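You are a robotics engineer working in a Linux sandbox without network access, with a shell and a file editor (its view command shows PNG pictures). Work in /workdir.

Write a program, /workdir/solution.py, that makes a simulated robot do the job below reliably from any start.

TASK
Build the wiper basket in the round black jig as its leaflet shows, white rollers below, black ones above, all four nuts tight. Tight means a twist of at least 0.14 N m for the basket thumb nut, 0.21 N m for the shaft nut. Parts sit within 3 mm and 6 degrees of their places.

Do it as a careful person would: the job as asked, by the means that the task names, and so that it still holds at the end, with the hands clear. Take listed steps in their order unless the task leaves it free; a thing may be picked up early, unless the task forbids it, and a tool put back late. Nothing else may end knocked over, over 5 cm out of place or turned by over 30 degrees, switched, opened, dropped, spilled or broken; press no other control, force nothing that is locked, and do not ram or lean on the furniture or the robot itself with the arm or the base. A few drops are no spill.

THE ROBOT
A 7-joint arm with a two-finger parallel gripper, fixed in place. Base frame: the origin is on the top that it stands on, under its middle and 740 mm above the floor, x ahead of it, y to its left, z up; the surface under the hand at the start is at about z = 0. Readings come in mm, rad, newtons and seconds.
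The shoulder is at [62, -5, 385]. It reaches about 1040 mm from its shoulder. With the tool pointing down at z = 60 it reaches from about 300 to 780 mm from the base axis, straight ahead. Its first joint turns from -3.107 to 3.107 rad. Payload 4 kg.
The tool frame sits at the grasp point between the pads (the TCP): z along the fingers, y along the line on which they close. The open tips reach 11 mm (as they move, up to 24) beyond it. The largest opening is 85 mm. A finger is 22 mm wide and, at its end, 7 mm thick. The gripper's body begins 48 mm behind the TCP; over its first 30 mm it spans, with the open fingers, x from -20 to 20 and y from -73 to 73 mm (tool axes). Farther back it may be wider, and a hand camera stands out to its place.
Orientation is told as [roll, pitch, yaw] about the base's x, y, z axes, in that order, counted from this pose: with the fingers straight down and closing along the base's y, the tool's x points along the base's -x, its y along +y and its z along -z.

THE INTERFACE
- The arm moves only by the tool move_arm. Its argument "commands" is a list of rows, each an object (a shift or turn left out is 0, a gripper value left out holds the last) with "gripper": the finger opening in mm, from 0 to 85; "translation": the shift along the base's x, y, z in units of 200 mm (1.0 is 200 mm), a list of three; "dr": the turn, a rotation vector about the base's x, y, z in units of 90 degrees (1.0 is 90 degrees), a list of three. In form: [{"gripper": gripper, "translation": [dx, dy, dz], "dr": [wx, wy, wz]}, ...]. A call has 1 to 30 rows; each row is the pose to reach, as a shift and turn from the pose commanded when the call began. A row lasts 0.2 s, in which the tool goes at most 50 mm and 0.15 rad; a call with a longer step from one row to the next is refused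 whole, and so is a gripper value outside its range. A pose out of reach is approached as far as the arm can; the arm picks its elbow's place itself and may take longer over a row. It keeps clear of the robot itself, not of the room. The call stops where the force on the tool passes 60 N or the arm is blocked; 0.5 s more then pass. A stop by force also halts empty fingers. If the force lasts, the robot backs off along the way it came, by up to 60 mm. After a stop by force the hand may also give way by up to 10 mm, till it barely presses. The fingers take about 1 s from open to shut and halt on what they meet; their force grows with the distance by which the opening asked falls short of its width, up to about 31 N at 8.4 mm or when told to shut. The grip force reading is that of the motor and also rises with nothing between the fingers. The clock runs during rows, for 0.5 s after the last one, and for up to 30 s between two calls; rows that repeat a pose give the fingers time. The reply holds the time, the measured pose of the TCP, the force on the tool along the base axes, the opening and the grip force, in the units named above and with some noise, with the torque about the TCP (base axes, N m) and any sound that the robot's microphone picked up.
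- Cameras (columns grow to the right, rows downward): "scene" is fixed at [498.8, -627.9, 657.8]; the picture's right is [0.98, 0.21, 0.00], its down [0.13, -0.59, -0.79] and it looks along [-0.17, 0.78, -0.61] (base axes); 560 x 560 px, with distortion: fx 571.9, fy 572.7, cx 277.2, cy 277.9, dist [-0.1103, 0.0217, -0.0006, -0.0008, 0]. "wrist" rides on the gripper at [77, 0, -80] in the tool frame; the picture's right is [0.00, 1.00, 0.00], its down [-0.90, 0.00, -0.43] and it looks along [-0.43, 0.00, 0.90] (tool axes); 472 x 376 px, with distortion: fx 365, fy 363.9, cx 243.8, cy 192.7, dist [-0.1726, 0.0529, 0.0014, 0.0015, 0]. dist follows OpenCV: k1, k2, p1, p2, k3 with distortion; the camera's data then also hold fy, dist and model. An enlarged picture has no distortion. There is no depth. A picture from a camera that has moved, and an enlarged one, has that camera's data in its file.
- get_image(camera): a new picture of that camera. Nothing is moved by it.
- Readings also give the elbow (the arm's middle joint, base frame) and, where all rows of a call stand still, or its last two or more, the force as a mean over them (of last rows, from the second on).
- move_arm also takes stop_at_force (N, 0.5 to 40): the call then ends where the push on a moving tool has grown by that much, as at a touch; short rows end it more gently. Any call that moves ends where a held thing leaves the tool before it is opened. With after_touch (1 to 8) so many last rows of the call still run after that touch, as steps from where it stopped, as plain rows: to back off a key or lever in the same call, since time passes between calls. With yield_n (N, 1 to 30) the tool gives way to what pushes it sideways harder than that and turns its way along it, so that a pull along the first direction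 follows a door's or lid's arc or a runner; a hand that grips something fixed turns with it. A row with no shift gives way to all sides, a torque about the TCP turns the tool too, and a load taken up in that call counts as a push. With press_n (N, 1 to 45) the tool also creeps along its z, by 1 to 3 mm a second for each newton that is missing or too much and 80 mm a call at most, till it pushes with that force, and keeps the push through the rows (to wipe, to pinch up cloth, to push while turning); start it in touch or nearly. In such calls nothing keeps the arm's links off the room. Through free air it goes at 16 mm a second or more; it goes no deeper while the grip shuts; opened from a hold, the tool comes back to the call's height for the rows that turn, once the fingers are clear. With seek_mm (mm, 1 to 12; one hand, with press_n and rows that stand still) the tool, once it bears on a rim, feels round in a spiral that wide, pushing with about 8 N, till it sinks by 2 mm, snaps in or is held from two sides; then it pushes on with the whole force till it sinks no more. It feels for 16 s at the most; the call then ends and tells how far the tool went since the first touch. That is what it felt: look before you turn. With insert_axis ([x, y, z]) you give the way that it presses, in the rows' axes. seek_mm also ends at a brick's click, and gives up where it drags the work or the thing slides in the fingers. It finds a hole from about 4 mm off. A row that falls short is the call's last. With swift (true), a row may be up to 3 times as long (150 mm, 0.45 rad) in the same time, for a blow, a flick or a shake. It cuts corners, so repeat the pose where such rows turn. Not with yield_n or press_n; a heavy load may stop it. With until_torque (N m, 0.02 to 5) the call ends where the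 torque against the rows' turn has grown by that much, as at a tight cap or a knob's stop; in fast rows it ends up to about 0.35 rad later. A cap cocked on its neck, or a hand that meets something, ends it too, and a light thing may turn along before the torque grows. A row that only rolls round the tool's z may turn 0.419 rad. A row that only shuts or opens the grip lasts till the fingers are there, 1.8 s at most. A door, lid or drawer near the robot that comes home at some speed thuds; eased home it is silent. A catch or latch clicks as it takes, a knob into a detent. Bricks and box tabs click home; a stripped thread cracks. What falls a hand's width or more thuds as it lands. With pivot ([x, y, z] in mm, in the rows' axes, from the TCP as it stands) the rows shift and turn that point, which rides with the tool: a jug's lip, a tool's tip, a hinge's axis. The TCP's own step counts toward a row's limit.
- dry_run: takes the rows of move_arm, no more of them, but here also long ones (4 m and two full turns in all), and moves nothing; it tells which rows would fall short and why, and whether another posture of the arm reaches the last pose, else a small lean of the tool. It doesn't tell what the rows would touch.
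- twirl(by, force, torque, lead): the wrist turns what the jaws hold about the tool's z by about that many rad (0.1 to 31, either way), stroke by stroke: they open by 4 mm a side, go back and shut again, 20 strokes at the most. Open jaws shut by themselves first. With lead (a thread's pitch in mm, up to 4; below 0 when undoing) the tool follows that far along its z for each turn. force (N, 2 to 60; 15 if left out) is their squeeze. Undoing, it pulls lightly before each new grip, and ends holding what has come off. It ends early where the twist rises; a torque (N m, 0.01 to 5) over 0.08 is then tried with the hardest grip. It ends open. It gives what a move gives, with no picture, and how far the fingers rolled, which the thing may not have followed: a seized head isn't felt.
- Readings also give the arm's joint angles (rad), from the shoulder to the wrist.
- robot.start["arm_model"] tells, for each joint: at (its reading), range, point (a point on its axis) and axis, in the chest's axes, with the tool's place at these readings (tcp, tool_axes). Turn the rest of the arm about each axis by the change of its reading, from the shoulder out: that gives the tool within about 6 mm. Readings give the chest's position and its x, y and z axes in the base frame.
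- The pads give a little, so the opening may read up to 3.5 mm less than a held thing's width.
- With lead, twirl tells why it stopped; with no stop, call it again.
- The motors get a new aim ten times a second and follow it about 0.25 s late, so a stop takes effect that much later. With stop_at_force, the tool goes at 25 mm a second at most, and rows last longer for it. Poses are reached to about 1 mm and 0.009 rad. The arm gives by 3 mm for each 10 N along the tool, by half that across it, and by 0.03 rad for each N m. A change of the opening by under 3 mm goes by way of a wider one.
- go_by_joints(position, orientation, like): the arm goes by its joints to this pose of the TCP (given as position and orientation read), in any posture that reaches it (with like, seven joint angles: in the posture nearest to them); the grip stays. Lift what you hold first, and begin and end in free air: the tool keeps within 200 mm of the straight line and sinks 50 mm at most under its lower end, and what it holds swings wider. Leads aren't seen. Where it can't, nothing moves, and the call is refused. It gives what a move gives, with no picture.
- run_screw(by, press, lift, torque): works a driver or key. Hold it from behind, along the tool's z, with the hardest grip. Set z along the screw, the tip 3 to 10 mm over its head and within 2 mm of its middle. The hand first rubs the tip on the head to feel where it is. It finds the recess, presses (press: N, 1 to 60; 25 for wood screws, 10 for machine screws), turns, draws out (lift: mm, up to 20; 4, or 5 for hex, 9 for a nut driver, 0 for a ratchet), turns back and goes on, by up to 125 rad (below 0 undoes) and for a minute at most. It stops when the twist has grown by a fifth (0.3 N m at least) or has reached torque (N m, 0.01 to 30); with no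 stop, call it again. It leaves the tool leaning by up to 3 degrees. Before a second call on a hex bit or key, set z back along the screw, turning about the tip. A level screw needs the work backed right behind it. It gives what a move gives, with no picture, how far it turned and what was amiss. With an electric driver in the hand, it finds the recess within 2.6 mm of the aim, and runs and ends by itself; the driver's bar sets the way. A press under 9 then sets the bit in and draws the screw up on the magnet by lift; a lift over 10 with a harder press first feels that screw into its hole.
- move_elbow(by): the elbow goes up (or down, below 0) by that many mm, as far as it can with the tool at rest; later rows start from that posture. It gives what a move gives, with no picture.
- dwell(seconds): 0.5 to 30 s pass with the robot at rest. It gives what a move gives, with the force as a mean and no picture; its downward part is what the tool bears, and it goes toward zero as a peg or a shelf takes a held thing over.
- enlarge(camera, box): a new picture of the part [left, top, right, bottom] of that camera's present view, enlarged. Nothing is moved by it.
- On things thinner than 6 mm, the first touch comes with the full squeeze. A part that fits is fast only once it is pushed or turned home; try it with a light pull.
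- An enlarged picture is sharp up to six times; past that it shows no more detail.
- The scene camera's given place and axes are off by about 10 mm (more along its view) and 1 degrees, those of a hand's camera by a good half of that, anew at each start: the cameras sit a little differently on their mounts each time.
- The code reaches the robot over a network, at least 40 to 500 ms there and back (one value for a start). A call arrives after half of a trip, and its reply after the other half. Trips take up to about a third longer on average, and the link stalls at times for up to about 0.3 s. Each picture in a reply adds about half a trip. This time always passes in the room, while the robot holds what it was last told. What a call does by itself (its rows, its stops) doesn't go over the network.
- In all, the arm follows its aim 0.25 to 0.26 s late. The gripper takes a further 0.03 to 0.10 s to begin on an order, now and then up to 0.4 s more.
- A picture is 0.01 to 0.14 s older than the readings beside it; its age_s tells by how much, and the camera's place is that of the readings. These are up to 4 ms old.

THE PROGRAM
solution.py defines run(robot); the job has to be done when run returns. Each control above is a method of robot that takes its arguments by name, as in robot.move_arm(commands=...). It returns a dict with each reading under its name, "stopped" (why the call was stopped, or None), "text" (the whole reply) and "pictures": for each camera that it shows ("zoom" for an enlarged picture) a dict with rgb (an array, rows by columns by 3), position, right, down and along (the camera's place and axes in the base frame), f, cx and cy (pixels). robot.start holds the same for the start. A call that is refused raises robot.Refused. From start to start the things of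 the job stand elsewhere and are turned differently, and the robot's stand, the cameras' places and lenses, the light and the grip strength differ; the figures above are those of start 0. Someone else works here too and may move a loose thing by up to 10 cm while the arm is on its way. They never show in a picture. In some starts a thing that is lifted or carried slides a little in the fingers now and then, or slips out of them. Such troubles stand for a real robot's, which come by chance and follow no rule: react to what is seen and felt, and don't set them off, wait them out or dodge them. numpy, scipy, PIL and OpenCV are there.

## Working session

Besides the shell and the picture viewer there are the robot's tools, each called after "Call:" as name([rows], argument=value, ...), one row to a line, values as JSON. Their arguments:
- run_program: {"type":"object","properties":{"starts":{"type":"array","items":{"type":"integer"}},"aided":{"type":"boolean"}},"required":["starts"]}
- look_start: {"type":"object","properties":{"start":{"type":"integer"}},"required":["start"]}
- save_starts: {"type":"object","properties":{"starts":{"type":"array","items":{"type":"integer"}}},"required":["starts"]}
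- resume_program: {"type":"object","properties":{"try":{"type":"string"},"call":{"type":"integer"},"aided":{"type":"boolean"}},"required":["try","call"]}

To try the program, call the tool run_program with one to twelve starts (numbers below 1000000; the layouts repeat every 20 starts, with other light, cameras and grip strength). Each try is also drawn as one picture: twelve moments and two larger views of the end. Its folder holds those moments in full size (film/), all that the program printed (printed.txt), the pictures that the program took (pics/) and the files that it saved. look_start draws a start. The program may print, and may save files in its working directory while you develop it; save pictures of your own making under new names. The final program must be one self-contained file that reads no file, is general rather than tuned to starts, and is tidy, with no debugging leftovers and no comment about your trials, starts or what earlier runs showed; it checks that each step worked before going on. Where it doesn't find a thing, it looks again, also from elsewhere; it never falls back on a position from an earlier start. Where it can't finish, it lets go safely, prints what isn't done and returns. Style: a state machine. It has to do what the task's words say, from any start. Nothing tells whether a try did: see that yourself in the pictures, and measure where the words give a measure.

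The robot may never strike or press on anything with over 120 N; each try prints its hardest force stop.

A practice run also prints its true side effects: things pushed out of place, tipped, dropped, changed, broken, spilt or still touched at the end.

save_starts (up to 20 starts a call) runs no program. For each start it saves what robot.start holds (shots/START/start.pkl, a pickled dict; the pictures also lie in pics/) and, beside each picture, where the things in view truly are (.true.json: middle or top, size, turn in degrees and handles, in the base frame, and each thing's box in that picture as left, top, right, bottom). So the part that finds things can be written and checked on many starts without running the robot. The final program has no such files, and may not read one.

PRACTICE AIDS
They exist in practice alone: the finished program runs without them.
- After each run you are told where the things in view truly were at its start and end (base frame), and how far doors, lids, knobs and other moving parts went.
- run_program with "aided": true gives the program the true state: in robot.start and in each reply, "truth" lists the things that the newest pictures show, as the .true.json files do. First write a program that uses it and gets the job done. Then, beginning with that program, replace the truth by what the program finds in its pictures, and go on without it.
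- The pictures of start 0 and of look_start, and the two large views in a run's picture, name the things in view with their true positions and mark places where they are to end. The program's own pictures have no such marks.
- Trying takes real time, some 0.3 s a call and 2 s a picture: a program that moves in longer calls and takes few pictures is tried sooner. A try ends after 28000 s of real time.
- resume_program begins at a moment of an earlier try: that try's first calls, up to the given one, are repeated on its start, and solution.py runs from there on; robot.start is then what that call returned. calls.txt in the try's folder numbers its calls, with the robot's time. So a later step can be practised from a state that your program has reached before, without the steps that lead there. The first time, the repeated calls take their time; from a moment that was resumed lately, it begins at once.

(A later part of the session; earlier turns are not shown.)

```bash
cd /workdir && cat src/p5_job.py
```

```text
# ---------------------------------------------------------------- the job

class State(Enum):
    LOCATE_JIG = auto()
    SURVEY = auto()
    CHOOSE = auto()
    APPROACH = auto()
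    GRASP = auto()
    JUDGE_GRIP = auto()
    SET_DOWN = auto()
    ALIGN = auto()
    INSERT = auto()
    TIGHTEN = auto()
    CONFIRM = auto()
    TAKE_OFF = auto()
    RECOVER = auto()
    GIVE_UP = auto()
    WITHDRAW = auto()
    DONE = auto()


class Job:
    """The state machine. Each state is the method of its name; it returns the next state or raises Setback."""
    SURVEY_HEIGHT = 330.0
    STROKE = 2.8                # by which the wrist turns a nut before it takes a new grip
    MOST_STROKES = 26
    MOST_SETBACKS = 16          # these three hold for one step of the leaflet
    MOST_PICKS = 18
    MOST_SURVEYS = 9

    def __init__(self, robot):
        self.robot = robot
        self.arm = Arm(robot)
        self.eye = Eye(robot, self.arm)
        self.bench = self.planner = None
        self.target = None          # the loose part that the hand is after
        self.held = None            # the part between the fingers, in the tool frame
        self.width = 0.0            # of that part between the pads
        self.park = False           # whether it has to be set down on the bench rather than fitted
        self.plan = None            # where it is to be gripped or let go
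        self.on_rod = False         # whether a part may have been left on the present step's rod
        self.torque_felt = False    # whether the present step's nut has stood the torque
        self.slack = []             # nuts that are down on their seats, but on which the fingers slid
        self.tries = Counter()

    def run(self):
        state = State.LOCATE_JIG
        while state is not State.DONE:
            try:
                state = getattr(self, state.name.lower())()
            except (Setback, self.robot.Refused, ValueError) as setback:
                print(f"{state.name.lower()}: {setback}")
                self.tries["setback"] += 1
                if state in (State.GIVE_UP, State.WITHDRAW):
                    state = State.WITHDRAW if state is State.GIVE_UP else State.DONE
                else:
                    state = State.RECOVER if self.tries["setback"] < self.MOST_SETBACKS else State.GIVE_UP
        undone = [f"tightening a {name}" for name in self.slack] + [step.shape.name for step in self.steps_left]
        print("Not done: " + ", ".join(undone) if undone else "The basket is built and all four nuts are tight.")

    @property
    def steps_left(self):
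        return LEAFLET[len(self.bench.fitted) if self.bench else 0:]

    @property
    def step(self):
        return self.steps_left[0]

    # ------------------------------------------------------------ shared moves

    def lifted(self, poses, opening=None):
        """The poses, each raised as far as the hand and what it holds need to clear all things below."""
        skyline, body = self.bench.skyline(), hand_points(max(self.arm.opening, opening or 0))
        if self.held:
            body = np.vstack([body, self.held.surface[::5]])
        return [pose.shifted(UP * max((skyline[self.bench.grid.cells(points)] - points[:, 2]).max(), 0))
                for pose in poses for points in [pose.apply(body)]]

    def travel(self, goal, opening=None):
        """Goes to the goal over all that is in the way; a held part is carried no higher than need be."""
        arm = self.arm
        way = [arm.aim] + arm.route(goal, 25.0 if self.held else 35.0)
        if self.held:
            way[1:-1] = [pose.raised_to(min(arm.aim.position[2], goal.position[2])) for pose in way[1:-1]]
        z = np.array([pose.position[2] for pose in self.lifted(way, opening)])
        z = np.minimum(np.maximum.accumulate(z), np.maximum.accumulate(z[::-1])[::-1])
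        way = [pose.raised_to(height) for pose, height in zip(way, ndimage.maximum_filter1d(z, 3))]
        arm.pass_through(way[:1] + way + [goal], 30.0 if self.held else 45.0, opening)

    def look_from(self, pose, opening=FULLY_OPEN):
        self.arm.unflip(self.arm.azimuth(self.bench.jig.pose.position if self.bench else pose.position))
        if self.bench:
            self.travel(self.lifted([pose], opening)[0], opening)
        else:
            self.arm.swing_forward()
            self.arm.rise_to(pose.position[2])
            self.arm.move(pose, opening=opening)
        if self.arm.twist(pose) < 0.5 and opening == FULLY_OPEN:
            self.arm.raise_elbow()
        return self.eye.look()

    def look_round(self, jig, round_number):
        """Views of the bench near the base and farther out; each round stands a little elsewhere."""
        arm, odd = self.arm, round_number % 2
        spread = 1.0 + 0.2 * (round_number % 3)
        stations = [(offset, 400 + 50 * odd, 0.17) for offset in (-0.9, -0.45, 0, 0.45, 0.9)]
        stations += [(offset, 460, 0.85 - 0.15 * odd) for offset in (0.5, 0.15, -0.2, -0.55)]
        if round_number:
            stations += [(offset, 660, 0.7) for offset in (-0.55, -0.33, -0.11, 0.11, 0.33)]
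        views = []
        for offset, radius, tilt in stations:
            azimuth = np.clip(arm.azimuth(jig) + 0.2 * odd + spread * offset, -1.6, arm.MOST_AZIMUTH)
            try:
                views.append(self.look_from(arm.pose_at(azimuth, radius, self.SURVEY_HEIGHT, tilt_y=-tilt)))
            except Setback as setback:
                print(f"one view is left out: {setback}")
        return views

    def over(self, point, z, twist=0.0):
        radius = np.clip(level_distance(point, self.arm.shoulder), 270, 640)
        return self.arm.pose_at(self.arm.azimuth(point), radius, z, twist)

    def look_from_first(self, stations, opening):
        """A view from the first of the stations that the arm can reach, or none."""
        stations = [station for station in self.lifted(stations, opening) if self.arm.within_reach(station)]
        return [self.look_from(station, opening) for station in stations[:1]]

    def look_closely(self, thing, tool):
        """Places the loose part anew from just behind the tool pose; if in doubt, it is sought from two sides."""
        opening = min(thing.shape.grip[0] + 40, FULLY_OPEN - 1)
        views = self.look_from_first([tool.shifted(UP * 20 - 90 * tool.axes[:, 2])], opening)
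        seen = self.bench.check(thing, views)
        if seen.score < 0.5:
            for twist in (-1.3, 1.3):
                slanted = [self.arm.pose_at(self.arm.azimuth(thing.middle), 0, 0, twist, tilt_y=-tilt).axes
                           for tilt in (0, 0.3, -0.3, 0.6, 0.9)]
                stations = [Pose(thing.middle - 140 * axes[:, 2], axes) for axes in slanted]
                views += self.look_from_first(stations, opening)
            seen = self.bench.seek(thing, views) if views else thing
        if seen.score < 0.36:
            self.bench.doubt(thing)
            raise Setback(f"the {thing.shape.name} is not where it was")
        thing.pose, thing.score = seen.pose, seen.score

    def plan_grasp(self):
        seat = None if self.park or self.step.pitch else self.bench.seat(self.step).position
        self.plan = self.planner.grasp(self.target, seat)
        if self.plan is None:
            self.bench.doubt(self.target)
            raise Setback(f"the {self.target.shape.name} cannot be gripped where it is")

    @property
    def slipped(self):
        return self.held is not None and self.arm.opening < self.width - 6

    def check_grip(self):
        if self.slipped:
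            raise Setback(f"the {self.held.shape.name} has slipped out of the fingers")

    def look_at_held(self, on_bench=False):
        self.check_grip()
        view = self.eye.look()
        self.held = measure_in_hand(self.held, view, on_bench)
        return view

    def take_hold(self, thing, tool, width):
        self.held, self.width, self.on_rod = pinched(thing, tool, width), width, False

    def let_go(self):
        """Opens the fingers a little and draws the hand up off the part."""
        self.held = None
        self.arm.grip(self.width + RELEASE_ROOM)
        self.arm.rise_to(self.arm.pose.position[2] + 30, stride=12.0)

    def tool_for(self, height):
        """The tool pose that puts the held part's foot at this height on its way to the seat."""
        seat, part = self.bench.seat(self.step), self.plan.part
        if self.held.shape.star:
            part = standing(part.position, seat.yaw + THIRD * round((part.yaw - seat.yaw) / THIRD))
        return Pose(seat.position + UP * (height - self.step.seat), part.axes) @ self.held.pose.inverse()

    def tool_at_nut(self, foot, twist):
        """The tool pose that has a nut between the pads; close to the base, the wrist has to lean outward."""
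        arm, (width, tips) = self.arm, self.step.shape.grip
        attitudes = [arm.pose_at(arm.azimuth(foot), 0, 0, twist, tilt_y=lean).axes for lean in np.arange(6) / 100]
        tools = [Pose(foot + UP * tips - finger_reach(width) * axes[:, 2], axes) for axes in attitudes]
        return next((tool for tool in tools if arm.stretch(tool) > arm.STRETCH[0] + 8), tools[-1])

    def come_down(self, tool, opening):
        """Brings the open fingers down round a nut that is on its rod."""
        self.travel(tool.shifted(UP * 35), opening)
        self.arm.settle(tool.shifted(UP * 35), 1.0)
        if self.arm.lower(tool.position[2], 6) > 4:
            raise Setback(f"the hand met something on its way down to the {self.step.shape.name}")
        self.arm.settle(tool)

    def held_height(self):
        return self.bench.cage.local((self.arm.pose @ self.held.pose).position)[2]

    def lower_held(self, height, force):
        """Lowers the held part's foot to the height; tells how far above it the foot is."""
        return self.arm.lower(self.arm.pose.position[2] + height - self.held_height(), force)

    def step_done(self, pose):
        print(f"fitted: {self.step.shape.name}")
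        if self.step.pitch and not self.torque_felt:
            self.slack.append(self.step.shape.name)
        self.bench.fit(Thing(self.step.shape, pose))
        self.planner.failed.clear()
        self.tries.clear()
        self.on_rod = self.torque_felt = False

    # ------------------------------------------------------------ states

    def locate_jig(self):
        """Finds the jig, calibrates the hand camera on it and takes stock of the parts."""
        arm, attempt = self.arm, self.tries["setback"]
        if attempt:
            view = self.look_from(arm.pose_at((-0.6, 0.3, 1.2)[attempt % 3], 420, self.SURVEY_HEIGHT, tilt_y=-0.45))
            view = View(self.robot.get_image(camera="scene")["pictures"]["scene"]) if attempt < 3 else view
        else:
            view = View(self.robot.start["pictures"]["scene"])
        middle = spot_jig(view, arm.shoulder + 250 * heading(0.0), 650)
        sightings = []
        for z, twist in ((self.SURVEY_HEIGHT, 0), (185, -1.3), (185, 0), (185, 1.3)):
            if middle is not None:
                view = self.look_from(self.over(middle, z, twist))
                middle = spot_jig(view, middle, 60)
            if middle is None:
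                raise Setback("the jig is not in view")
            sightings.append((view, fit_jig(view, middle)))
        arm.rise_to(self.SURVEY_HEIGHT)
        views = [view for view, _ in sightings] + self.look_round(middle, 0)
        self.bench = Bench(self.eye.calibrate(views, sightings))
        self.planner = Planner(arm, self.bench)
        self.bench.take_stock(views)
        return State.CHOOSE

    def survey(self):
        """Looks for the loose parts anew."""
        if self.tries["survey"] == self.MOST_SURVEYS:
            print(f"no {self.step.shape.name} is to be had")
            return State.GIVE_UP
        jig, round_number = self.bench.jig.pose.position, self.tries["survey"]
        self.tries["survey"] += 1
        views = self.look_round(jig, round_number)
        views += [self.look_from(self.over(jig, 260, twist + 0.3 * (round_number % 3 - 1))) for twist in (-1.8, 0, 1.8)]
        self.bench.take_stock(views, max(0.38 - 0.03 * round_number, 0.27), self.step.shape)
        return State.CHOOSE

    def choose(self):
        """Chooses the next part; what stands on the jig or lies beside it is cleared away before the cage goes in."""
        if not self.steps_left:
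            return State.WITHDRAW
        bench, jig = self.bench, self.bench.jig.pose.position
        in_the_way = [thing for thing in bench.loose
                      if not bench.fitted and thing.shape is not CAGE and bench.doubts(thing) < 3
                      and np.linalg.norm((thing.surface - jig)[:, :2], axis=1).min()
                      < JIG_RADIUS + (-5 if thing.upright else 50)]
        choice = in_the_way or [thing for thing in bench.loose if thing.shape is self.step.shape]
        if bench.outdated or not choice:
            return State.SURVEY
        self.park = bool(in_the_way)
        self.target = min(choice, key=lambda thing: level_distance(thing.middle, jig) + 500 * (not thing.upright)
                          + 600 * bench.doubts(thing))
        return State.APPROACH if self.tries["pick"] < self.MOST_PICKS else State.GIVE_UP

    def approach(self):
        """Looks at the part from close by, since it may have been moved."""
        self.plan_grasp()
        self.look_closely(self.target, self.plan.tool)
        self.plan_grasp()
        return State.GRASP

    def grasp(self):
        arm, thing, plan = self.arm, self.target, self.plan
        self.tries["pick"] += 1
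        z = plan.tool.position[2]
        clear = z + 45 if thing.shape is CAGE else max(thing.surface[:, 2].max() + 30, z + 25)
        self.travel(plan.tool.raised_to(clear), plan.opening)
        if plan.room < 15:
            arm.settle(plan.tool.raised_to(clear), 1.0)
        if arm.lower(z, 8) > 4:
            self.bench.doubt(thing)
            raise Setback(f"the hand met something on its way down to the {thing.shape.name}")
        arm.settle(plan.tool, 1.0)
        arm.grip(0)
        found = arm.opening
        if abs(found - plan.width) > 4:
            arm.grip(min(max(plan.opening, found + RELEASE_ROOM), FULLY_OPEN))
            self.bench.doubt(thing)
            raise Setback(f"the fingers shut to {found:.0f} mm, not on the {thing.shape.name}")
        self.take_hold(thing, arm.pose, plan.width)
        self.bench.loose.remove(thing)
        self.look_at_held(on_bench=True)
        arm.rise_to(z + 25, stride=8.0)
        return State.JUDGE_GRIP

    def judge_grip(self):
        """Tells whether the part can be fitted as it sits in the fingers."""
        self.check_grip()
        slant = np.pi - self.held.pose.lean
        suitable = slant < (0.05 if self.step.pitch else 0.4) or self.held.shape is CAGE
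        self.plan = self.planner.fitting(self.held, self.step) if suitable and not self.park else None
        return State.ALIGN if self.plan else State.SET_DOWN

    def set_down(self):
        """Sets the part down on a free spot, to be gripped anew when its turn comes."""
        arm, bench, shape = self.arm, self.bench, self.held.shape
        plan = self.plan = self.planner.parking(self.held, self.width)
        if plan is None:
            raise Setback(f"there is no room to set the {shape.name} down")
        self.travel(plan.tool.shifted(UP * 35))
        self.look_at_held()
        tool = plan.part @ self.held.pose.inverse()
        arm.move(tool.shifted(UP * 18), 10.0)
        arm.settle(tool.shifted(UP * 18), 2.0)
        if arm.lower(tool.position[2] - 3, 3) > 14:
            np.maximum.at(bench.clutter, bench.grid.cells(Thing(shape, plan.part).surface), 30)
            raise Setback("something lies on the spot")
        self.check_grip()
        place = at_height((arm.pose @ self.held.pose).position, plan.part.position[2])
        bench.loose.append(Thing(shape, Pose(place, plan.part.axes), 0.6))
        self.let_go()
        return State.CHOOSE

    def align(self):
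        """Brings the part over its rod and measures both in one picture, so that the camera's errors cancel."""
        arm, bench, step = self.arm, self.bench, self.step
        self.travel(self.tool_for(step.gates[0] + 32))
        view = self.look_at_held()
        if bench.fitted:
            others = bench.fitted[1:] + [Thing(self.held.shape, view.tool @ self.held.pose)]
            cage = fit_pose(CAGE, bench.cage, [view], (0.6, 0.6, 0, 0, 0, 0.01), (1.5, 1.0, 0.8), others)
            if cage.score > 0.35:
                bench.fitted[0] = cage
        target = self.tool_for(step.gates[0] + 4)
        misses = self.tries["miss"]
        if misses > 2:
            target = target.nudged(np.r_[(0.5 + 0.1 * misses) * heading(2.4 * misses),
                                         0, 0, 0.015 * step.shape.star * (-1) ** misses])
        arm.move(target, 10.0)
        arm.settle(target)
        self.check_grip()
        return State.INSERT

    def insert(self):
        """Lowers the part over its rod, by feel; a nut only sinks in as far as the start of its thread."""
        step = self.step
        if step.pitch:
            self.lower_held(step.gates[0] - 7, 5)
            self.look_at_held()
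        else:
            depth = self.bench.cage.local(self.plan.part.position)[2]
            for force in (6, 9, 12):
                if self.lower_held(depth, force) < 3:
                    break
            self.check_grip()
        if self.held_height() > step.gates[-1] - (1.5 if step.pitch else 5.0):
            self.tries["miss"] += 1
            self.park = self.tries["miss"] % 2 == 0
            raise Setback(f"the {step.shape.name} stopped {self.held_height() - step.seat:.0f} mm above its seat")
        self.on_rod = True
        if step.pitch:
            self.target = Thing(step.shape, self.arm.pose @ self.held.pose)
            return State.TIGHTEN
        self.let_go()
        return State.CONFIRM

    def tighten(self):
        """Runs the nut down in strokes that keep the wrist well off its limits.

        It is tight if the wrist feels the torque after the whole length of the thread. Of a grip that
        keeps sliding, a smaller margin over the torque is asked in the end.
        """
        arm, step, seat = self.arm, self.step, self.bench.seat(self.step)
        thread = self.target.pose.position[2] - seat.position[2]
        start = self.tool_at_nut(at_height(self.target.pose.position, seat.position[2] + 1), self.STROKE / 2)
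        opening, run = step.shape.grip[0] + RELEASE_ROOM + 2, 0.0
        if not self.held:
            self.come_down(start, opening)
        self.held = None
        self.tries["tighten"] += 1
        for stroke in range(self.MOST_STROKES):
            if stroke:
                arm.move(start, opening=opening)
                arm.settle(start, 0.8)
            further, ending = arm.twirl(max(arm.coordinates(arm.pose)[3] + self.STROKE / 2, 0.6), step.pitch,
                                        step.tight * np.interp(stroke, (17, 23), (1.43, 1.15)))
            run += further
            if "torque asked for" in ending or "on nothing" in ending:
                break
        self.torque_felt = "torque asked for" in ending
        arm.grip(opening + 4)
        if not self.torque_felt or run < thread - 2.5:
            print(f"the {step.shape.name} is in doubt after {run:.1f} of {thread:.1f} mm of thread: {ending}")
            return State.CONFIRM
        self.step_done(seat)
        arm.rise_to(arm.pose.position[2] + 70, stride=15.0)
        arm.move(self.over(arm.pose.position, arm.aim.position[2]))
        arm.raise_elbow()
        return State.CHOOSE

    def confirm(self):
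        """Looks from two sides whether the part is on its rod, and down on its seat."""
        arm, bench, step = self.arm, self.bench, self.step
        seat = bench.seat(step)
        z = max(seat.position[2] + step.shape.height + 85, JIG_TOP + SHAFT_TOP + 45)
        twist = arm.coordinates(arm.aim)[3]
        arm.rise_to(z)
        views = [self.look_from(self.over(seat.position, z, np.clip(twist, -2, 2))),
                 self.look_from(self.over(seat.position, z + 10, -0.9 if abs(twist + 0.9) > 1.0 else 0.9))]
        arm.raise_elbow()
        shifts = [1.2 * heading(k * THIRD / 2) for k in range(6)]
        shifts += [UP * above for above in np.arange(0, step.gates[0] - step.seat + 1, 4.0)]
        fits = [fit_pose(step.shape, seat.shifted(shift), views, (0.6, 0.6, 1.0, 0.005, 0.005, 0.01), (1.5, 1.0, 1.0),
                         bench.fitted) for shift in shifts]
        part = max(fits, key=lambda thing: thing.score + 0.1 * (thing.pose.position[2] < seat.position[2] + 1.8))
        above = part.pose.position[2] - seat.position[2]
        if part.score < 0.35:
            self.on_rod, bench.outdated = False, True
            raise Setback(f"the {step.shape.name} is not on its rod")
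        self.target = part
        if step.pitch and not self.torque_felt and self.tries["tighten"] < 3:
            return State.TIGHTEN
        if above > (1.8 if step.pitch else 3):
            print(f"the {step.shape.name} sits {above:.0f} mm above its seat")
            return State.TAKE_OFF
        self.step_done(standing(at_height(part.pose.position, seat.position[2]), part.pose.yaw))
        return State.CHOOSE

    def take_off(self):
        """Takes a part that did not reach its seat off its rod again."""
        arm, step, thing = self.arm, self.step, self.target
        self.tries["miss"] += 1
        self.park = bool(step.pitch)
        if not step.pitch:
            self.bench.loose = [other for other in self.bench.loose if not overlap(other, thing)] + [thing]
            return State.APPROACH
        width, tool = step.shape.grip[0], self.tool_at_nut(thing.pose.position, 0.0)
        self.come_down(tool, width + RELEASE_ROOM)
        if not any(arm.twirl(-31, step.pitch)[1] for _ in range(5)):
            raise Setback(f"the {step.shape.name} does not come off")
        arm.grip(0)
        self.take_hold(thing, tool, width)
        self.tries["tighten"], self.torque_felt = 0, False
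        arm.rise_to(arm.pose.position[2] + 25, stride=5.0)
        return State.JUDGE_GRIP

    def recover(self):
        """Draws the hand straight up and goes on from what it holds."""
        arm, bench = self.arm, self.bench
        if bench is None:
            return State.LOCATE_JIG
        if not self.steps_left:
            return State.WITHDRAW
        if self.slipped:
            print(f"the {self.held.shape.name} has fallen")
            self.on_rod = level_distance((arm.pose @ self.held.pose).position, bench.seat(self.step).position) < 12
            self.held, bench.outdated = None, True
            arm.grip(self.width + RELEASE_ROOM)
        elif self.plan:
            self.planner.failed.append(self.plan.tool)
        self.plan = None
        arm.follow(self.lifted([arm.aim]), 12.0)
        arm.raise_elbow()
        if self.held:
            self.look_at_held()
            return State.JUDGE_GRIP
        return State.CONFIRM if self.on_rod else State.CHOOSE

    def give_up(self):
        """Puts down what is still held: on a free spot, or else on whatever is below it."""
        if self.held and not self.slipped:
            try:
                self.set_down()
            except (Setback, self.robot.Refused, ValueError):
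                self.arm.lower(self.arm.pose.position[2] - (self.arm.pose.apply(self.held.surface))[:, 2].min(), 3)
        if self.held:
            self.let_go()
        return State.WITHDRAW

    def withdraw(self):
        if self.bench:
            self.travel(self.over(self.bench.jig.pose.position, self.SURVEY_HEIGHT))
        return State.DONE


def run(robot):
    Job(robot).run()
```

```bash
cd /workdir && cat src/p3_arm.py
```

```text
# ---------------------------------------------------------------- moving the arm

class Setback(Exception):
    """A step did not work, but may on another try."""


class Arm:
    """Moves the tool to poses in the base frame, and keeps the newest readings."""
    UPPER_ARM, FOREARM, HAND = 420.8, 314.3, 309.5
    STRETCH = (245.0, 722.0)        # usable distances of the wrist's centre from the shoulder
    MOST_BEND = 1.9                 # of the wrist
    MOST_TWIST = 2.3                # from the attitude that has the camera on the side away from the base
    MOST_AZIMUTH = 1.45             # farther to the left, the raised arm comes near the post of its stand

    def __init__(self, robot):
        self.robot = robot
        self.reading = robot.start
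        self.offset = np.zeros(3)       # of the tool from its reading, as the hand camera's place tells it
        self.aim = self.pose
        joints = robot.start["arm_model"]["point"]
        self.shoulder = np.array(robot.start["chest position"]) + at_height(joints[0], joints[1][2])

    @property
    def pose(self):
        axes = Rotation.from_euler("xyz", self.reading["orientation"]).as_matrix() @ TOOL_DOWN
        return Pose(self.reading["position"] + self.offset, axes)

    @property
    def opening(self):
        return self.reading["grip_width"]

    def azimuth(self, point):
        return bearing(point - self.shoulder)

    def coordinates(self, pose):
        """Azimuth, radius, height, twist, and the tilt as a rotation vector that turns with the azimuth."""
        azimuth = self.azimuth(pose.position)
        axis = np.cross(-UP, pose.axes[:, 2])
        tilt = axis / max(np.linalg.norm(axis), 1e-9) * (np.pi - pose.lean)
        twist = wrap(bearing((turn(-tilt) @ pose.axes)[:, 0]) - azimuth)
        return np.array([azimuth, level_distance(pose.position, self.shoulder), pose.position[2], twist,
                         *(turn(-UP * azimuth) @ tilt)[:2]])

    def pose_at(self, azimuth, radius, z, twist=0.0, tilt_x=0.0, tilt_y=0.0):
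        axes = turn(UP * azimuth) @ turn([tilt_x, tilt_y, 0]) @ turn(UP * (np.pi + twist)) @ TOOL_DOWN
        return Pose(at_height(self.shoulder + radius * heading(azimuth), z), axes)

    def twist(self, pose):
        return abs(self.coordinates(pose)[3])

    def stretch(self, pose):
        return np.linalg.norm(pose.apply(-self.HAND * UP) - self.shoulder)

    def within_reach(self, pose):
        """Whether the arm gets there with its elbow up."""
        stretch = self.stretch(pose)
        if not self.STRETCH[0] < stretch < self.STRETCH[1]:
            return False
        line = pose.apply(-self.HAND * UP) - self.shoulder
        droop = np.arccos((self.FOREARM ** 2 + stretch ** 2 - self.UPPER_ARM ** 2) / (2 * self.FOREARM * stretch))
        forearm = turn(droop * heading(bearing(line) + np.pi / 2)) @ line / stretch
        return forearm @ pose.axes[:, 2] > np.cos(self.MOST_BEND) and self.twist(pose) < self.MOST_TWIST

    def route(self, goal, stride=35.0):
        """Poses from the present aim to the goal that swing round the base and unwind the wrist."""
        here, last_joint = self.coordinates(self.aim), self.reading["joint angles"][6]
        if abs(here[3]) > self.MOST_TWIST + 0.1:
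            here[3] = last_joint + wrap(here[3] - last_joint)
        change = self.coordinates(goal) - here
        length = np.linalg.norm([change[0] * (here[1] + max(change[1], 0)), change[1], change[2]])
        angle = abs(change[0] + change[3]) + np.linalg.norm(change[4:]) + abs(change[0]) * np.linalg.norm(here[4:])
        count = int(max(length / stride, angle / 0.135)) + 1
        return [self.pose_at(*here + change * k / count) for k in range(1, count + 1)]

    def rows(self, poses):
        return [{"translation": ((pose.position - self.aim.position) / 200).tolist(),
                 "dr": (turn_vector(pose.axes @ self.aim.axes.T) / (np.pi / 2)).tolist()} for pose in poses]

    def can_get_to(self, pose, rise):
        """Asks the robot whether it could come down on the pose from above."""
        way = self.route(pose.shifted(UP * rise))
        way = way[::-(len(way) // 12 + 1)][::-1]
        return not self.robot.dry_run(commands=self.rows(way + [pose])).get("would fall short")

    def follow(self, waypoints, stride=45.0, opening=None, **options):
        """Runs through the poses in steps no longer than stride; False if the arm stopped or fell short."""
        poses = []
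        for last, pose in zip([self.aim] + waypoints, waypoints):
            count = int(np.linalg.norm(pose.position - last.position) / stride) + 1
            poses += [pose.shifted((last.position - pose.position) * k / count) for k in reversed(range(count))]
        while poses:
            turned = [angle_between(pose, self.aim) for pose in poses[:30]]
            count = next((k for k, angle in enumerate(turned) if angle > 2.8), len(turned))
            rows = [row if opening is None else {**row, "gripper": float(opening)} for row in self.rows(poses[:count])]
            self.reading = self.robot.move_arm(commands=rows, **options)
            self.aim, poses = poses[count - 1], poses[count:]
            astray = (np.linalg.norm(self.pose.position - self.aim.position) > 10
                      or angle_between(self.pose, self.aim) > 0.06)
            if self.reading["stopped"] or astray:
                self.aim = self.pose
                return False
        return True

    def pass_through(self, waypoints, stride=45.0, opening=None):
        """Runs through the poses and comes to rest at the last."""
        if not self.follow(waypoints + waypoints[-1:], stride, opening):
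            raise Setback(f"the arm did not get there ({self.reading['stopped'] or 'out of reach'})")
        if np.linalg.norm(self.pose.position - self.aim.position) > 4:
            self.aim = self.pose

    def move(self, goal, stride=35.0, opening=None):
        self.pass_through(self.route(goal, stride), opening=opening)

    def rise_to(self, z, stride=30.0):
        if z > self.aim.position[2]:
            self.pass_through([self.aim.raised_to(z)], stride)

    def lower(self, z, force):
        """Goes straight down until the TCP is at z or the push has grown by force; tells how far above z it is."""
        start = self.aim
        if not self.follow([start.shifted(UP * (z - self.pose.position[2]))], 4.0, stop_at_force=force):
            self.aim = start.raised_to(self.pose.position[2])
        return self.pose.position[2] - z

    def settle(self, target, tolerance=0.45):
        """Trims the aim until the measured pose is the target, unless the hand bears on something."""
        for _ in range(6):
            if self.reading["contact_force"][2] > 3:
                break
            shift = target.position - self.pose.position
            rotation = turn_vector(target.axes @ self.pose.axes.T)
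            if np.linalg.norm(shift[:2]) < tolerance and abs(shift[2]) < 1.0 and np.linalg.norm(rotation) < 0.008:
                break
            self.pass_through([self.aim.nudged(0.7 * np.r_[shift, rotation])])

    def swing_forward(self):
        azimuth, *rest = self.coordinates(self.aim)
        if azimuth > self.MOST_AZIMUTH + 0.05:
            self.move(self.pose_at(self.MOST_AZIMUTH, *rest))

    def raise_elbow(self):
        """Brings the elbow back up once turns of the wrist have swung it to the side."""
        side = heading(self.azimuth(self.pose.apply(-self.HAND * UP)) + np.pi / 2)
        if abs((self.reading["elbow"] - self.shoulder) @ side) > 70:
            self.reading = self.robot.move_elbow(by=400)

    def unflip(self, azimuth):
        """A wrist that was straightened may bend back the other way round; it is turned over high above the bench."""
        roll, bend = self.reading["joint angles"][4:6]
        if abs(roll) > np.pi / 2 and bend < 0:
            self.follow([self.aim.raised_to(max(self.aim.position[2], 350))], 30.0)
            pose = self.pose_at(azimuth, 480, 400, tilt_y=-0.6)
            self.reading = self.robot.go_by_joints(
                position=pose.position.tolist(), like=[azimuth, 0.1, 0.0, 2.0, 0.0, 0.5, 0.0],
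                orientation=Rotation.from_matrix(pose.axes @ TOOL_DOWN).as_euler("xyz").tolist())
            self.aim = self.pose

    def grip(self, opening):
        self.follow([self.aim], opening=opening)

    def twirl(self, by, pitch, torque=None):
        """Turns a nut stroke by stroke; tells how far along its thread that was, and why it ended if early."""
        limit = {"torque": torque} if torque else {}
        self.reading = self.robot.twirl(by=by, lead=float(np.copysign(pitch, by)), **limit)
        self.aim = self.pose
        return abs(self.reading["fingers rolled"]) / (2 * np.pi) * pitch, self.reading["stopped"] or ""


class Eye:
    """The hand camera; once calibrated, its views have their true places and their colours sorted."""

    def __init__(self, robot, arm):
        self.robot, self.arm = robot, arm
        self.placings = [(arm.pose, View(robot.start["pictures"]["wrist"]).camera)]
        self.on_tool = self.given_place()
        self.mount = self.bench_colour = None

    def given_place(self):
        """The camera's place on the tool, told apart from an offset in the arm's readings by the turns of the hand."""
        relative = [tool.inverse() @ camera for tool, camera in self.placings]
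        terms = np.vstack([np.hstack([np.eye(3), tool.axes.T]) for tool, _ in self.placings] + [0.3 * np.eye(6)[3:]])
        values = np.linalg.lstsq(terms, np.concatenate([pose.position for pose in relative] + [np.zeros(3)]), None)[0]
        return Pose(values[:3], Rotation.from_matrix([pose.axes for pose in relative]).mean().as_matrix())

    def look(self):
        view = View(self.robot.get_image(camera="wrist")["pictures"]["wrist"])
        view.tool = view.camera @ self.on_tool.inverse()
        if self.mount is None:
            self.placings.append((self.arm.pose, view.camera))
            view.mask_hand(self.arm.opening, 6)
        else:
            self.arm.offset += 0.5 * (view.tool.position - self.arm.pose.position)
            self.correct(view)
            view.mask_hand(self.arm.opening, 0.7)
        return view

    def correct(self, view):
        view.camera = view.camera @ self.mount
        view.sort_colours(self.bench_colour)

    def calibrate(self, views, sightings):
        """Calibrates on the jig, corrects the views that were taken before, and returns the jig."""
        mount, jig = calibrate(views, sightings)
        if jig.score < 0.5:
            raise Setback("the views of the jig do not agree")
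        self.on_tool, self.mount, self.bench_colour = self.given_place(), mount, bench_colour(views, jig.pose.position)
        for view in views:
            self.correct(view)
        return jig
```

```bash
cd /workdir && cat dev/brief.sh; cat dev/diag.py; for d in runs/034_*; do echo "=== $d"; grep -v '^\s*$' $d/printed.txt | grep -iE "fitted|doubt|twirl|slip|fallen|not |basket|setback|: the " | cut -c1-260 | head -5; done
```

```text
#!/bin/sh
# setbacks and milestones of a run
grep -v '^\s*$' $1/printed.txt | awk '/^\[/{t=$1" "$4" "$5" "$6" "$7} /^[a-zA-Z]/{print t, $0}' | cut -c1-${2:-170}


import pickle, time, sys, traceback
np.set_printoptions(precision=2,suppress=True,linewidth=200)
class Spy:
    def __init__(s,robot): s.r=robot; s.start=robot.start; s.Refused=robot.Refused; s.n=0; s.pics=0; s.truth=robot.start.get('truth'); s.t=0; s.maxf=0
    def __getattr__(s,name):
        def f(**kw):
            r=getattr(s.r,name)(**kw); s.n+=1
            if name=='get_image': s.pics+=1; s.truth=r.get('truth')
            s.t=r.get('time',s.t)
            if name=='dry_run':
                if r.get('would fall short'): print('      dry',str(r['would fall short'])[-150:])
            elif name in('move_elbow','go_by_joints'): print('      '+name,r['elbow'],r['joint angles'],r['position'],r['stopped'])
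            elif name=='twirl': print('      twirl',kw.get('torque'),r['fingers rolled'],r.get('strokes'),r['time'],r['position'],r['orientation'],r['joint angles'],r['contact_force'],r['grip_width'],r['stopped'],[l for l in r['text'].split('\n') if 'sound' in l])
            elif name=='move_arm' and ('stop_at_force' in kw or r['stopped'] or 'sound' in r['text'] or 'reach' in r['text'] or np.linalg.norm(r['contact_force'])>8):
                extra=[l for l in r['text'].split('\n') if 'sound' in l or 'reach' in l]
                print('      move',kw.get('stop_at_force'),r['position'],r['contact_force'],r['grip_width'],(r['stopped'] or '')[:50],extra)
            return r
        return f
def run(robot):
    spy=Spy(robot); job=Job(spy); t0=time.time(); views=[]; marks=[]; stocks=[]
    start=min(STARTS,key=lambda k:np.linalg.norm(np.array(STARTS[k])-robot.start['position'][:2]))
    mode=dict(DEFAULT)
    if np.linalg.norm(np.array(STARTS[start])-robot.start['position'][:2])<0.6: mode.update(MODES.get(start,{}))
    print('mode',start,mode); drops=dict(mode.get('drops',{}))
    look=job.eye.look
    def look2():
        v=look(); views.append(dict(n=spy.pics,call=spy.n,image=v.image.astype(np.uint8),cam=(v.camera.position,v.camera.axes),cal=job.eye.mount is not None,tool=(v.tool.position,v.tool.axes),w=job.arm.opening,truth=spy.truth)); return v
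    job.eye.look=look2
    if mode.get('quick'):
        def tighten():
            arm,step,job.held=job.arm,job.step,None
            job.torque_felt=True
            if 'nothing' in arm.twirl(3,step.pitch)[1]:
                arm.grip(job.width+14); return State.CONFIRM
            job.step_done(job.bench.seat(step).shifted(UP*6.5))
            arm.grip(job.width+14); arm.rise_to(arm.pose.position[2]+70,15.0); arm.move(job.over(arm.pose.position,arm.aim.position[2])); arm.raise_elbow()
            return State.CHOOSE
        job.tighten=tighten
    align=job.align
    def align2():
        k=len(job.bench.fitted)
        if k in drops:
            r,a=drops.pop(k); arm=job.arm; goal=job.tool_for(job.step.gates[0]+45); c=job.bench.cage
            part=(goal@job.held.pose).position; goal=goal.shifted(at_height(c.position+r*heading(c.yaw+a)-part,0))
            job.travel(goal.shifted(30*heading(c.yaw+a+1.0)))
            arm.follow([goal,goal.shifted(-20*heading(c.yaw+a+1.0))],10.0,opening=job.width+12); arm.grip(0)
            raise Setback('dropped on purpose')
        return align()
    job.align=align2
    choose=job.choose
    def choose2():
        return State.WITHDRAW if len(job.bench.fitted)>=mode.get('stop',99) else choose()
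    job.choose=choose2
    def truth_near(t):
        T=[x for x in (spy.truth or []) if t.shape.name.split()[-1] in x['name'] and t.shape.name.split()[0] in x['name']]
        return min(([x['centre'],x['tilt']] for x in T),key=lambda x:np.linalg.norm(x[0]-t.middle),default='')
    def wrapstate(name):
        f=getattr(job,name)
        def g():
            print(f'[{spy.t:.0f}s real {time.time()-t0:.0f} call {spy.n} pic {spy.pics}] {name}', job.arm.reading['joint angles'] if abs(job.arm.reading['joint angles'][4])>1.3 else '')
            try: r=f()
            except ValueError: traceback.print_exc(file=sys.stdout); raise
            if name in('locate_jig','survey') and job.bench:
                print('   ',' | '.join('%s %.2f %s%s'%(x.shape.name[:7],x.score,x.middle.round().astype(int),' lean%.2f'%x.pose.lean if x.pose.lean>.06 else '') for x in job.bench.loose[::-1]))
                stocks.append(dict(pic=spy.pics,clutter=job.bench.clutter.astype(np.uint16),loose=[(x.shape.name,x.pose.position,x.pose.axes,x.score) for x in job.bench.loose],fitted=[(x.shape.name,x.pose.position,x.pose.axes) for x in job.bench.fitted]))
            if name=='locate_jig': print('    on_tool',job.eye.on_tool.position)
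            if name=='align': print('    offset',job.arm.offset)
            if name=='choose' and job.target is not None and r is State.APPROACH: print('   ',job.target.shape.name,job.target.middle,'lean %.2f'%job.target.pose.lean,'clearing' if job.park else '')
            if name in('approach','judge_grip','set_down') and job.plan: 
                c=job.arm.coordinates(job.plan.tool); print('    plan r %.0f z %.1f twist %.2f tilt %.2f %.2f cost %.0f w %.0f+%.0f'%(c[1],c[2],c[3],c[4],c[5],job.plan.cost,job.plan.width,job.plan.room),'lean %.2f'%job.plan.part.lean if name=='set_down' else '',truth_near(job.target) if name=='approach' else '')
            if name in('grasp','recover','align','insert') and job.held: print('    held',job.held.pose.position,'axis',job.held.pose.axes[:,2]*100,'%.2f'%job.held.score,'w',job.arm.opening,job.arm.reading['grip_force'],'h %.1f'%(job.held_height()-job.step.gates[0]) if name=='insert' else '')
            if name=='align' and job.bench.fitted: c=job.bench.fitted[0]; print('    cage',(c.pose.position-job.bench.jig.pose.position)[:2],'%.3f %.2f'%(wrap(c.pose.yaw-job.bench.jig.pose.yaw,THIRD),c.score))
            marks.append((name,spy.pics,spy.n))
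            return r
        setattr(job,name,g)
    for st in State:
        if st is not State.DONE: wrapstate(st.name.lower())
    def spyfit(name):
        f=getattr(Bench,name)
        def g(b,thing,vs):
            t=f(b,thing,vs); print('    %s %d views %.2f'%(name,len(vs),t.score),t.middle-thing.middle,'lean %.2f'%t.pose.lean); return t
        setattr(Bench,name,g)
    spyfit('check'); spyfit('seek')
    global fit_pose
    fp=fit_pose; seen=[]
    def fp2(*a):
        t=fp(*a)
        if sys._getframe(1).f_code.co_name=='confirm' or sys._getframe(2).f_code.co_name=='confirm': seen.append('%.2f'%t.score)
        return t
    fit_pose=fp2
    cf=job.confirm
    def cf2():
        seen.clear()
        try: return cf()
        finally: print('    fits',' '.join(seen[:6]),'max of rest',max(seen[1:],default=''))
    job.confirm=cf2
    def audit():
        arm,bench=job.arm,job.bench
        for step in [x for x in LEAFLET if x.pitch]:
            seat=bench.seat(step); w,tips=step.shape.grip
            out=bearing(seat.position-bench.cage.position) if step.shape is THUMB_NUT else arm.azimuth(seat.position)
            tw=wrap(out-arm.azimuth(seat.position),np.pi)
            tool=job.over(seat.position,seat.position[2]+tips+finger_reach(w)+1,tw)
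            job.travel(tool.shifted(UP*45),w+10); arm.lower(tool.position[2],6); arm.settle(tool); arm.grip(0)
            y0=arm.pose.yaw; row=[]
            for k in range(14):
                arm.follow([arm.aim.nudged(np.r_[0,0,0,0,0,-0.012])]*3)
                tq=arm.reading['wrist_torque'][2]; row.append('%.3f:%.2f'%(wrap(arm.pose.yaw-y0),tq))
                if abs(tq)>step.tight*1.8: break
            print('audit',step.shape.name,arm.opening,' '.join(row))
            arm.grip(w+10); arm.rise_to(arm.pose.position[2]+50,12)
    try:
        job.run()
        if mode.get('audit') and not job.steps_left: audit()
    finally:
        print('\n'*3000)
        m=job.eye.mount
        pickle.dump(dict(views=views,marks=marks,stocks=stocks,mount=m and (m.position,m.axes),bench=job.eye.bench_colour,jig=job.bench and (job.bench.jig.pose.position,job.bench.jig.pose.axes),truth=robot.start.get('truth')),open('log.pkl','wb'))
=== runs/034_start5000
fitted: rod cage
fitted: white roller
fitted: white roller
fitted: white roller
fitted: spider
=== runs/034_start5102
approach: the black roller cannot be gripped where it is
      move 3 [85.9, 424.8, 23.3] [0.3, -0.1, 0.1] 50.3 stopped in row 6: the force on the tool changed by []
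      move 3 [125.1, 530.9, 33.3] [-0.7, 0.2, 0.7] 23.2 stopped in row 6: the force on the tool changed by []
fitted: rod cage
fitted: white roller
=== runs/034_start5207
      move 3 [134.4, 532.7, 62.0] [0.4, -0.4, 0.7] 24.3 stopped in row 6: the force on the tool changed by []
      move 3 [131.7, 440.5, 35.8] [0.3, 0.5, 0.7] 23.3 stopped in row 6: the force on the tool changed by []
fitted: rod cage
fitted: white roller
      move None [227.3, 407.4, 165.7] [-1.1, 0.5, 0.2] 0.0 stopped in row 13: the held thing left the tool; t []
=== runs/034_start9
      move 3 [602.5, 292.0, 57.0] [0.1, 1.1, 0.9] 24.0 stopped in row 6: the force on the tool changed by []
      move 3 [493.8, 26.9, 56.0] [0.0, 0.3, -0.2] 24.1 stopped in row 6: the force on the tool changed by []
fitted: rod cage
fitted: white roller
fitted: white roller
```

```bash
cd /workdir && for d in runs/034_*; do echo "=== $d"; grep -v '^\s*$' $d/printed.txt | grep -E "^[a-zA-Z]" | grep -v "^fitted: \(rod\|white\|black\|spider\|spacer\)" | cut -c1-200; done
```

```text
=== runs/034_start5000
mode 18 {'quick': False}
fitted: thumb nut
fitted: thumb nut
fitted: thumb nut
fitted: spreader dish
fitted: shaft nut
The basket is built and all four nuts are tight.
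=== runs/034_start5102
mode 2 {'quick': False}
approach: the black roller cannot be gripped where it is
grasp: the fingers shut to 0 mm, not on the spider
fitted: thumb nut
fitted: thumb nut
fitted: thumb nut
fitted: spreader dish
fitted: shaft nut
The basket is built and all four nuts are tight.
=== runs/034_start5207
mode 5 {'quick': False}
align: the arm did not get there (stopped in row 13: the held thing left the tool; the commanded pose is now the measured one)
the white roller has fallen
grasp: the fingers shut to 0 mm, not on the spider
fitted: thumb nut
fitted: thumb nut
fitted: thumb nut
fitted: spreader dish
fitted: shaft nut
The basket is built and all four nuts are tight.
=== runs/034_start9
mode 9 {'quick': False}
fitted: thumb nut
insert: the thumb nut stopped 9 mm above its seat
insert: the thumb nut stopped 9 mm above its seat
fitted: thumb nut
fitted: thumb nut
fitted: spreader dish
fitted: shaft nut
The basket is built and all four nuts are tight.
```

```bash
cd /workdir && grep -E "twirl|^fitted: (thumb|shaft|blue)" runs/034_start9/printed.txt | sed -E 's/\[[^]]*\] \[([^]]*)\] \[[^]]*\]/[\1]/' | cut -c1-230
```

```text
      twirl 0.20020000000000002 0.593 1 617.8 [0.002, -0.005, 1.744] [-0.5, -0.7, 0.3] 35.6 None []
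      twirl 0.20020000000000002 2.793 2 634.8 [-0.002, -0.002, 2.021] [-0.3, -0.1, 0.9] 35.6 None []
      twirl 0.20020000000000002 2.793 2 650.5 [-0.002, -0.005, 2.021] [-0.3, -0.5, 0.0] 35.1 None []
      twirl 0.20020000000000002 2.793 2 666.2 [0.0, 0.0, 2.018] [0.8, 0.0, -0.5] 35.7 None []
      twirl 0.20020000000000002 2.793 2 681.4 [-0.004, 0.0, 2.023] [0.4, 0.6, -0.1] 35.4 None []
      twirl 0.20020000000000002 2.793 2 695.9 [0.0, 0.003, 2.021] [0.3, -0.2, 0.8] 35.2 None []
      twirl 0.20020000000000002 2.793 2 710.4 [0.002, 0.002, 2.019] [-0.3, 0.6, 0.6] 35.5 None []
      twirl 0.20020000000000002 2.81 2 725.7 [0.0, -0.002, 2.019] [-0.4, 0.1, -0.1] 35.5 None []
      twirl 0.20020000000000002 2.793 2 742.3 [0.002, -0.004, 2.023] [-0.3, 0.2, -0.2] 35.2 None []
      twirl 0.20020000000000002 2.793 2 756.7 [0.0, -0.002, 2.021] [0.0, -0.1, 0.7] 35.5 None []
      twirl 0.20020000000000002 2.793 2 772.5 [0.0, -0.003, 2.016] [-0.6, 0.0, -0.2] 35.5 None []
      twirl 0.20020000000000002 2.793 2 787.7 [-0.005, 0.002, 2.026] [0.8, 0.4, -0.4] 35.3 None []
      twirl 0.20020000000000002 2.793 2 803.4 [0.002, -0.003, 2.025] [0.3, -1.0, -0.1] 37.1 None []
      twirl 0.20020000000000002 2.793 2 817.8 [-0.005, -0.004, 2.023] [0.0, -0.1, -0.5] 35.7 None []
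      twirl 0.20020000000000002 0.541 2 836.2 [0.002, 0.007, -1.688] [0.1, -0.1, -0.9] 36.5 the twist at the wrist rose to the torque asked for []
fitted: thumb nut
      twirl 0.20020000000000002 1.466 2 935.9 [-0.009, 0.002, 2.194] [0.1, -0.7, -0.9] 35.5 None []
      twirl 0.20020000000000002 2.81 2 951.2 [0.0, 0.003, 2.19] [0.1, 0.6, 0.1] 35.5 None []
      twirl 0.20020000000000002 2.81 2 966.5 [0.0, -0.002, 2.199] [0.6, 0.9, 0.0] 35.5 None []
      twirl 0.20020000000000002 2.793 2 981.0 [0.0, -0.007, 2.197] [0.3, 0.7, -0.7] 35.1 None []
      twirl 0.20020000000000002 2.793 2 997.5 [0.0, -0.005, 2.197] [-0.8, -0.9, 0.7] 35.8 None []
      twirl 0.20020000000000002 2.793 2 1012.8 [-0.002, 0.0, 2.199] [-0.7, -0.2, 0.5] 35.8 None []
      twirl 0.20020000000000002 2.81 2 1027.2 [0.0, 0.0, 2.194] [0.4, -0.3, -0.2] 35.6 None []
      twirl 0.20020000000000002 2.793 2 1042.8 [-0.002, -0.005, 2.196] [0.3, 0.7, 0.1] 35.5 None []
      twirl 0.20020000000000002 2.793 2 1058.0 [-0.002, 0.0, 2.197] [0.7, -1.0, 0.0] 35.5 None []
      twirl 0.20020000000000002 2.793 2 1073.4 [0.0, -0.002, 2.196] [-0.2, 0.7, 0.8] 35.4 None []
      twirl 0.20020000000000002 2.793 2 1092.3 [-0.002, -0.002, 2.195] [0.7, 0.3, -0.2] 35.3 None []
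      twirl 0.20020000000000002 2.81 2 1107.7 [-0.005, -0.004, 2.196] [0.4, 0.7, -0.7] 35.3 None []
      twirl 0.20020000000000002 2.81 2 1124.2 [0.0, -0.004, 2.196] [-0.3, 0.6, 0.0] 35.3 None []
      twirl 0.20020000000000002 2.129 3 1147.4 [-0.002, 0.004, -3.081] [-0.1, -0.3, -0.1] 36.5 the twist at the wrist rose to the torque asked for []
fitted: thumb nut
      twirl 0.20020000000000002 1.257 2 1185.5 [-0.016, 0.005, 2.126] [-0.1, 0.2, 0.8] 37.2 None []
      twirl 0.20020000000000002 2.793 2 1200.8 [0.0, -0.004, 2.129] [-0.3, 0.4, 0.5] 35.2 None []
      twirl 0.20020000000000002 2.793 2 1217.4 [0.002, -0.003, 2.133] [-0.1, -0.2, 0.2] 35.3 None []
      twirl 0.20020000000000002 2.81 2 1231.8 [-0.002, 0.0, 2.128] [-0.2, -0.6, 0.6] 35.3 None []
      twirl 0.20020000000000002 2.793 2 1247.2 [0.0, 0.0, 2.128] [0.3, -0.7, -0.1] 35.2 None []
      twirl 0.20020000000000002 2.793 2 1262.5 [-0.002, -0.004, 2.131] [0.2, -1.4, -0.2] 36.3 None []
      twirl 0.20020000000000002 2.81 2 1277.0 [0.0, 0.002, 2.126] [0.7, -0.4, -0.3] 35.3 None []
      twirl 0.20020000000000002 2.793 2 1292.5 [0.004, -0.002, 2.133] [0.2, -0.3, 0.1] 35.0 None []
      twirl 0.20020000000000002 2.793 2 1306.9 [0.0, -0.006, 2.127] [0.2, 0.6, 0.4] 35.0 None []
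      twirl 0.20020000000000002 2.81 2 1323.5 [-0.002, 0.0, 2.126] [0.5, 0.3, -0.4] 35.2 None []
      twirl 0.20020000000000002 2.793 2 1339.0 [-0.003, -0.002, 2.131] [-0.3, -0.4, -0.4] 35.2 None []
      twirl 0.20020000000000002 2.81 2 1353.5 [-0.004, -0.002, 2.131] [-0.1, -0.4, -0.9] 35.5 None []
      twirl 0.20020000000000002 2.793 2 1369.1 [-0.002, -0.004, 2.129] [0.7, -0.2, -0.4] 36.0 None []
      twirl 0.20020000000000002 2.129 4 1400.3 [0.0, 0.0, -2.105] [0.5, 0.5, 0.0] 36.4 the twist at the wrist rose to the torque asked for []
fitted: thumb nut
      twirl 0.30029999999999996 1.274 2 1483.8 [0.003, -0.002, 2.117] [-0.8, 0.0, -0.8] 41.5 None []
      twirl 0.30029999999999996 2.793 2 1500.4 [-0.002, -0.002, 2.124] [-0.2, 0.2, 0.4] 41.4 None []
      twirl 0.30029999999999996 2.793 2 1515.0 [0.002, 0.003, 2.121] [-0.9, 0.1, 0.1] 40.9 None []
      twirl 0.30029999999999996 2.793 2 1529.5 [0.004, 0.0, 2.119] [-0.5, -0.1, -0.5] 41.3 None []
      twirl 0.30029999999999996 2.793 2 1543.9 [0.002, -0.002, 2.124] [0.1, 0.0, 0.9] 41.2 None []
      twirl 0.30029999999999996 2.793 2 1559.7 [0.0, -0.002, 2.117] [0.0, -0.2, 0.3] 40.9 None []
      twirl 0.30029999999999996 2.793 2 1575.2 [0.004, 0.002, 2.119] [-0.9, 0.0, 0.1] 41.0 None []
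      twirl 0.30029999999999996 2.81 2 1589.7 [0.002, -0.004, 2.112] [0.7, 0.4, -1.4] 41.0 None []
      twirl 0.30029999999999996 2.793 2 1606.3 [0.0, 0.002, 2.12] [0.1, 0.3, 0.1] 41.2 None []
      twirl 0.30029999999999996 2.793 2 1620.8 [0.0, 0.0, 2.115] [-0.2, 0.8, -0.7] 41.5 None []
      twirl 0.30029999999999996 2.793 2 1637.3 [-0.004, -0.004, 2.122] [-0.4, 0.5, -0.8] 41.5 None []
      twirl 0.30029999999999996 2.81 2 1651.9 [0.002, 0.0, 2.114] [0.5, -0.5, 0.2] 41.9 None []
      twirl 0.30029999999999996 2.793 2 1669.9 [0.0, -0.002, 2.115] [-0.3, -0.3, -0.2] 41.7 None []
      twirl 0.30029999999999996 2.81 2 1685.2 [0.004, -0.002, 2.11] [0.2, 0.4, -0.6] 41.7 None []
      twirl 0.30029999999999996 0.192 2 1704.0 [-0.002, -0.004, -1.787] [0.1, -0.5, 0.2] 41.3 the twist at the wrist rose to the torque asked for []
fitted: shaft nut
```

```bash
cd /workdir && tail -12 runs/034_start9/calls.txt | cut -c1-200; ls runs/034_start9; cat build.sh; ls dev; grep -n "LEAFLET" -A22 src/p1_core.py | sed -n 1,60p
```

```text
588 1660.7 s move_arm
589 1669.9 s twirl
590 1674.7 s move_arm
591 1676.0 s move_arm
592 1685.2 s twirl
593 1690.1 s move_arm
594 1691.3 s move_arm
595 1704.0 s twirl
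596 1705.6 s move_arm
597 1707.6 s move_arm
598 1710.3 s move_arm
599 1712.6 s move_arm
calls.txt
film
film.png
log.pkl
pics
printed.txt
solution.py
#!/bin/sh
cd /workdir
python3 - <<'PY'
import glob
open('solution.py','w').write('\n\n\n'.join(open(f).read().strip('\n') for f in sorted(glob.glob('src/p[1-5]*.py'), key=lambda f: f.replace('p2b','p2z').replace('p2_','p2a')))+'\n')
PY
[ "$1" = diag ] && cat dev/diag.py dev/starts.py dev/modes.py >> solution.py
python3 -m py_compile solution.py && wc -l solution.py
base.py
brief.sh
cal1.py
cam.py
diag.py
ed.py
exp1.py
exp2.py
exp3.py
exp4.py
exp5.py
lib.py
meas.py
meas2.py
mock.py
modes.py
probe_tq.py
probe_tq2.py
show.py
solution_029.py
starts.py
t1.py
t10.py
t11.py
t12.py
t13.py
t14.py
t15.py
t2.py
t20.py
t21.py
t3.py
t4.py
t5.py
t6.py
t7.py
t8.py
t9.py
287:LEAFLET = ([Step(CAGE, MIDDLE, 0, (10,))]
288-           + [Step(WHITE_ROLLER, rod, 5, (ROD_TOP,)) for rod in RODS]
289-           + [Step(SPIDER, MIDDLE, 56.5, (SHAFT_TOP, ROD_TOP)), Step(SPACER, MIDDLE, 73.5, (SHAFT_TOP,))]
290-           + [Step(BLACK_ROLLER, rod, 61.5, (ROD_TOP,)) for rod in RODS]
291-           + [Step(SPIDER, MIDDLE, 112.5, (SHAFT_TOP, ROD_TOP))]
292-           + [Step(THUMB_NUT, rod, 117.5, (ROD_TOP,), pitch=1.25, tight=0.14) for rod in RODS]
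293-           + [Step(DISH, MIDDLE, 129.5, (SHAFT_TOP,)),
294-              Step(SHAFT_NUT, MIDDLE, 143.5, (SHAFT_TOP,), pitch=1.5, tight=0.21)])
295-
296-
297-# ---------------------------------------------------------------- the hand
298-
299-TOOL_DOWN = np.diag([-1.0, 1.0, -1.0])
300-FULLY_OPEN = 85.0
301-PALM = 48.0
302-
303-
304-def finger_reach(opening):
305-    """How far beyond the TCP the fingertips lie."""
306-    return 24.0 - 13.0 * (max(opening - 10.0, 0.0) / 75.0) ** 2
307-
308-
309-def hand_boxes(opening):
```

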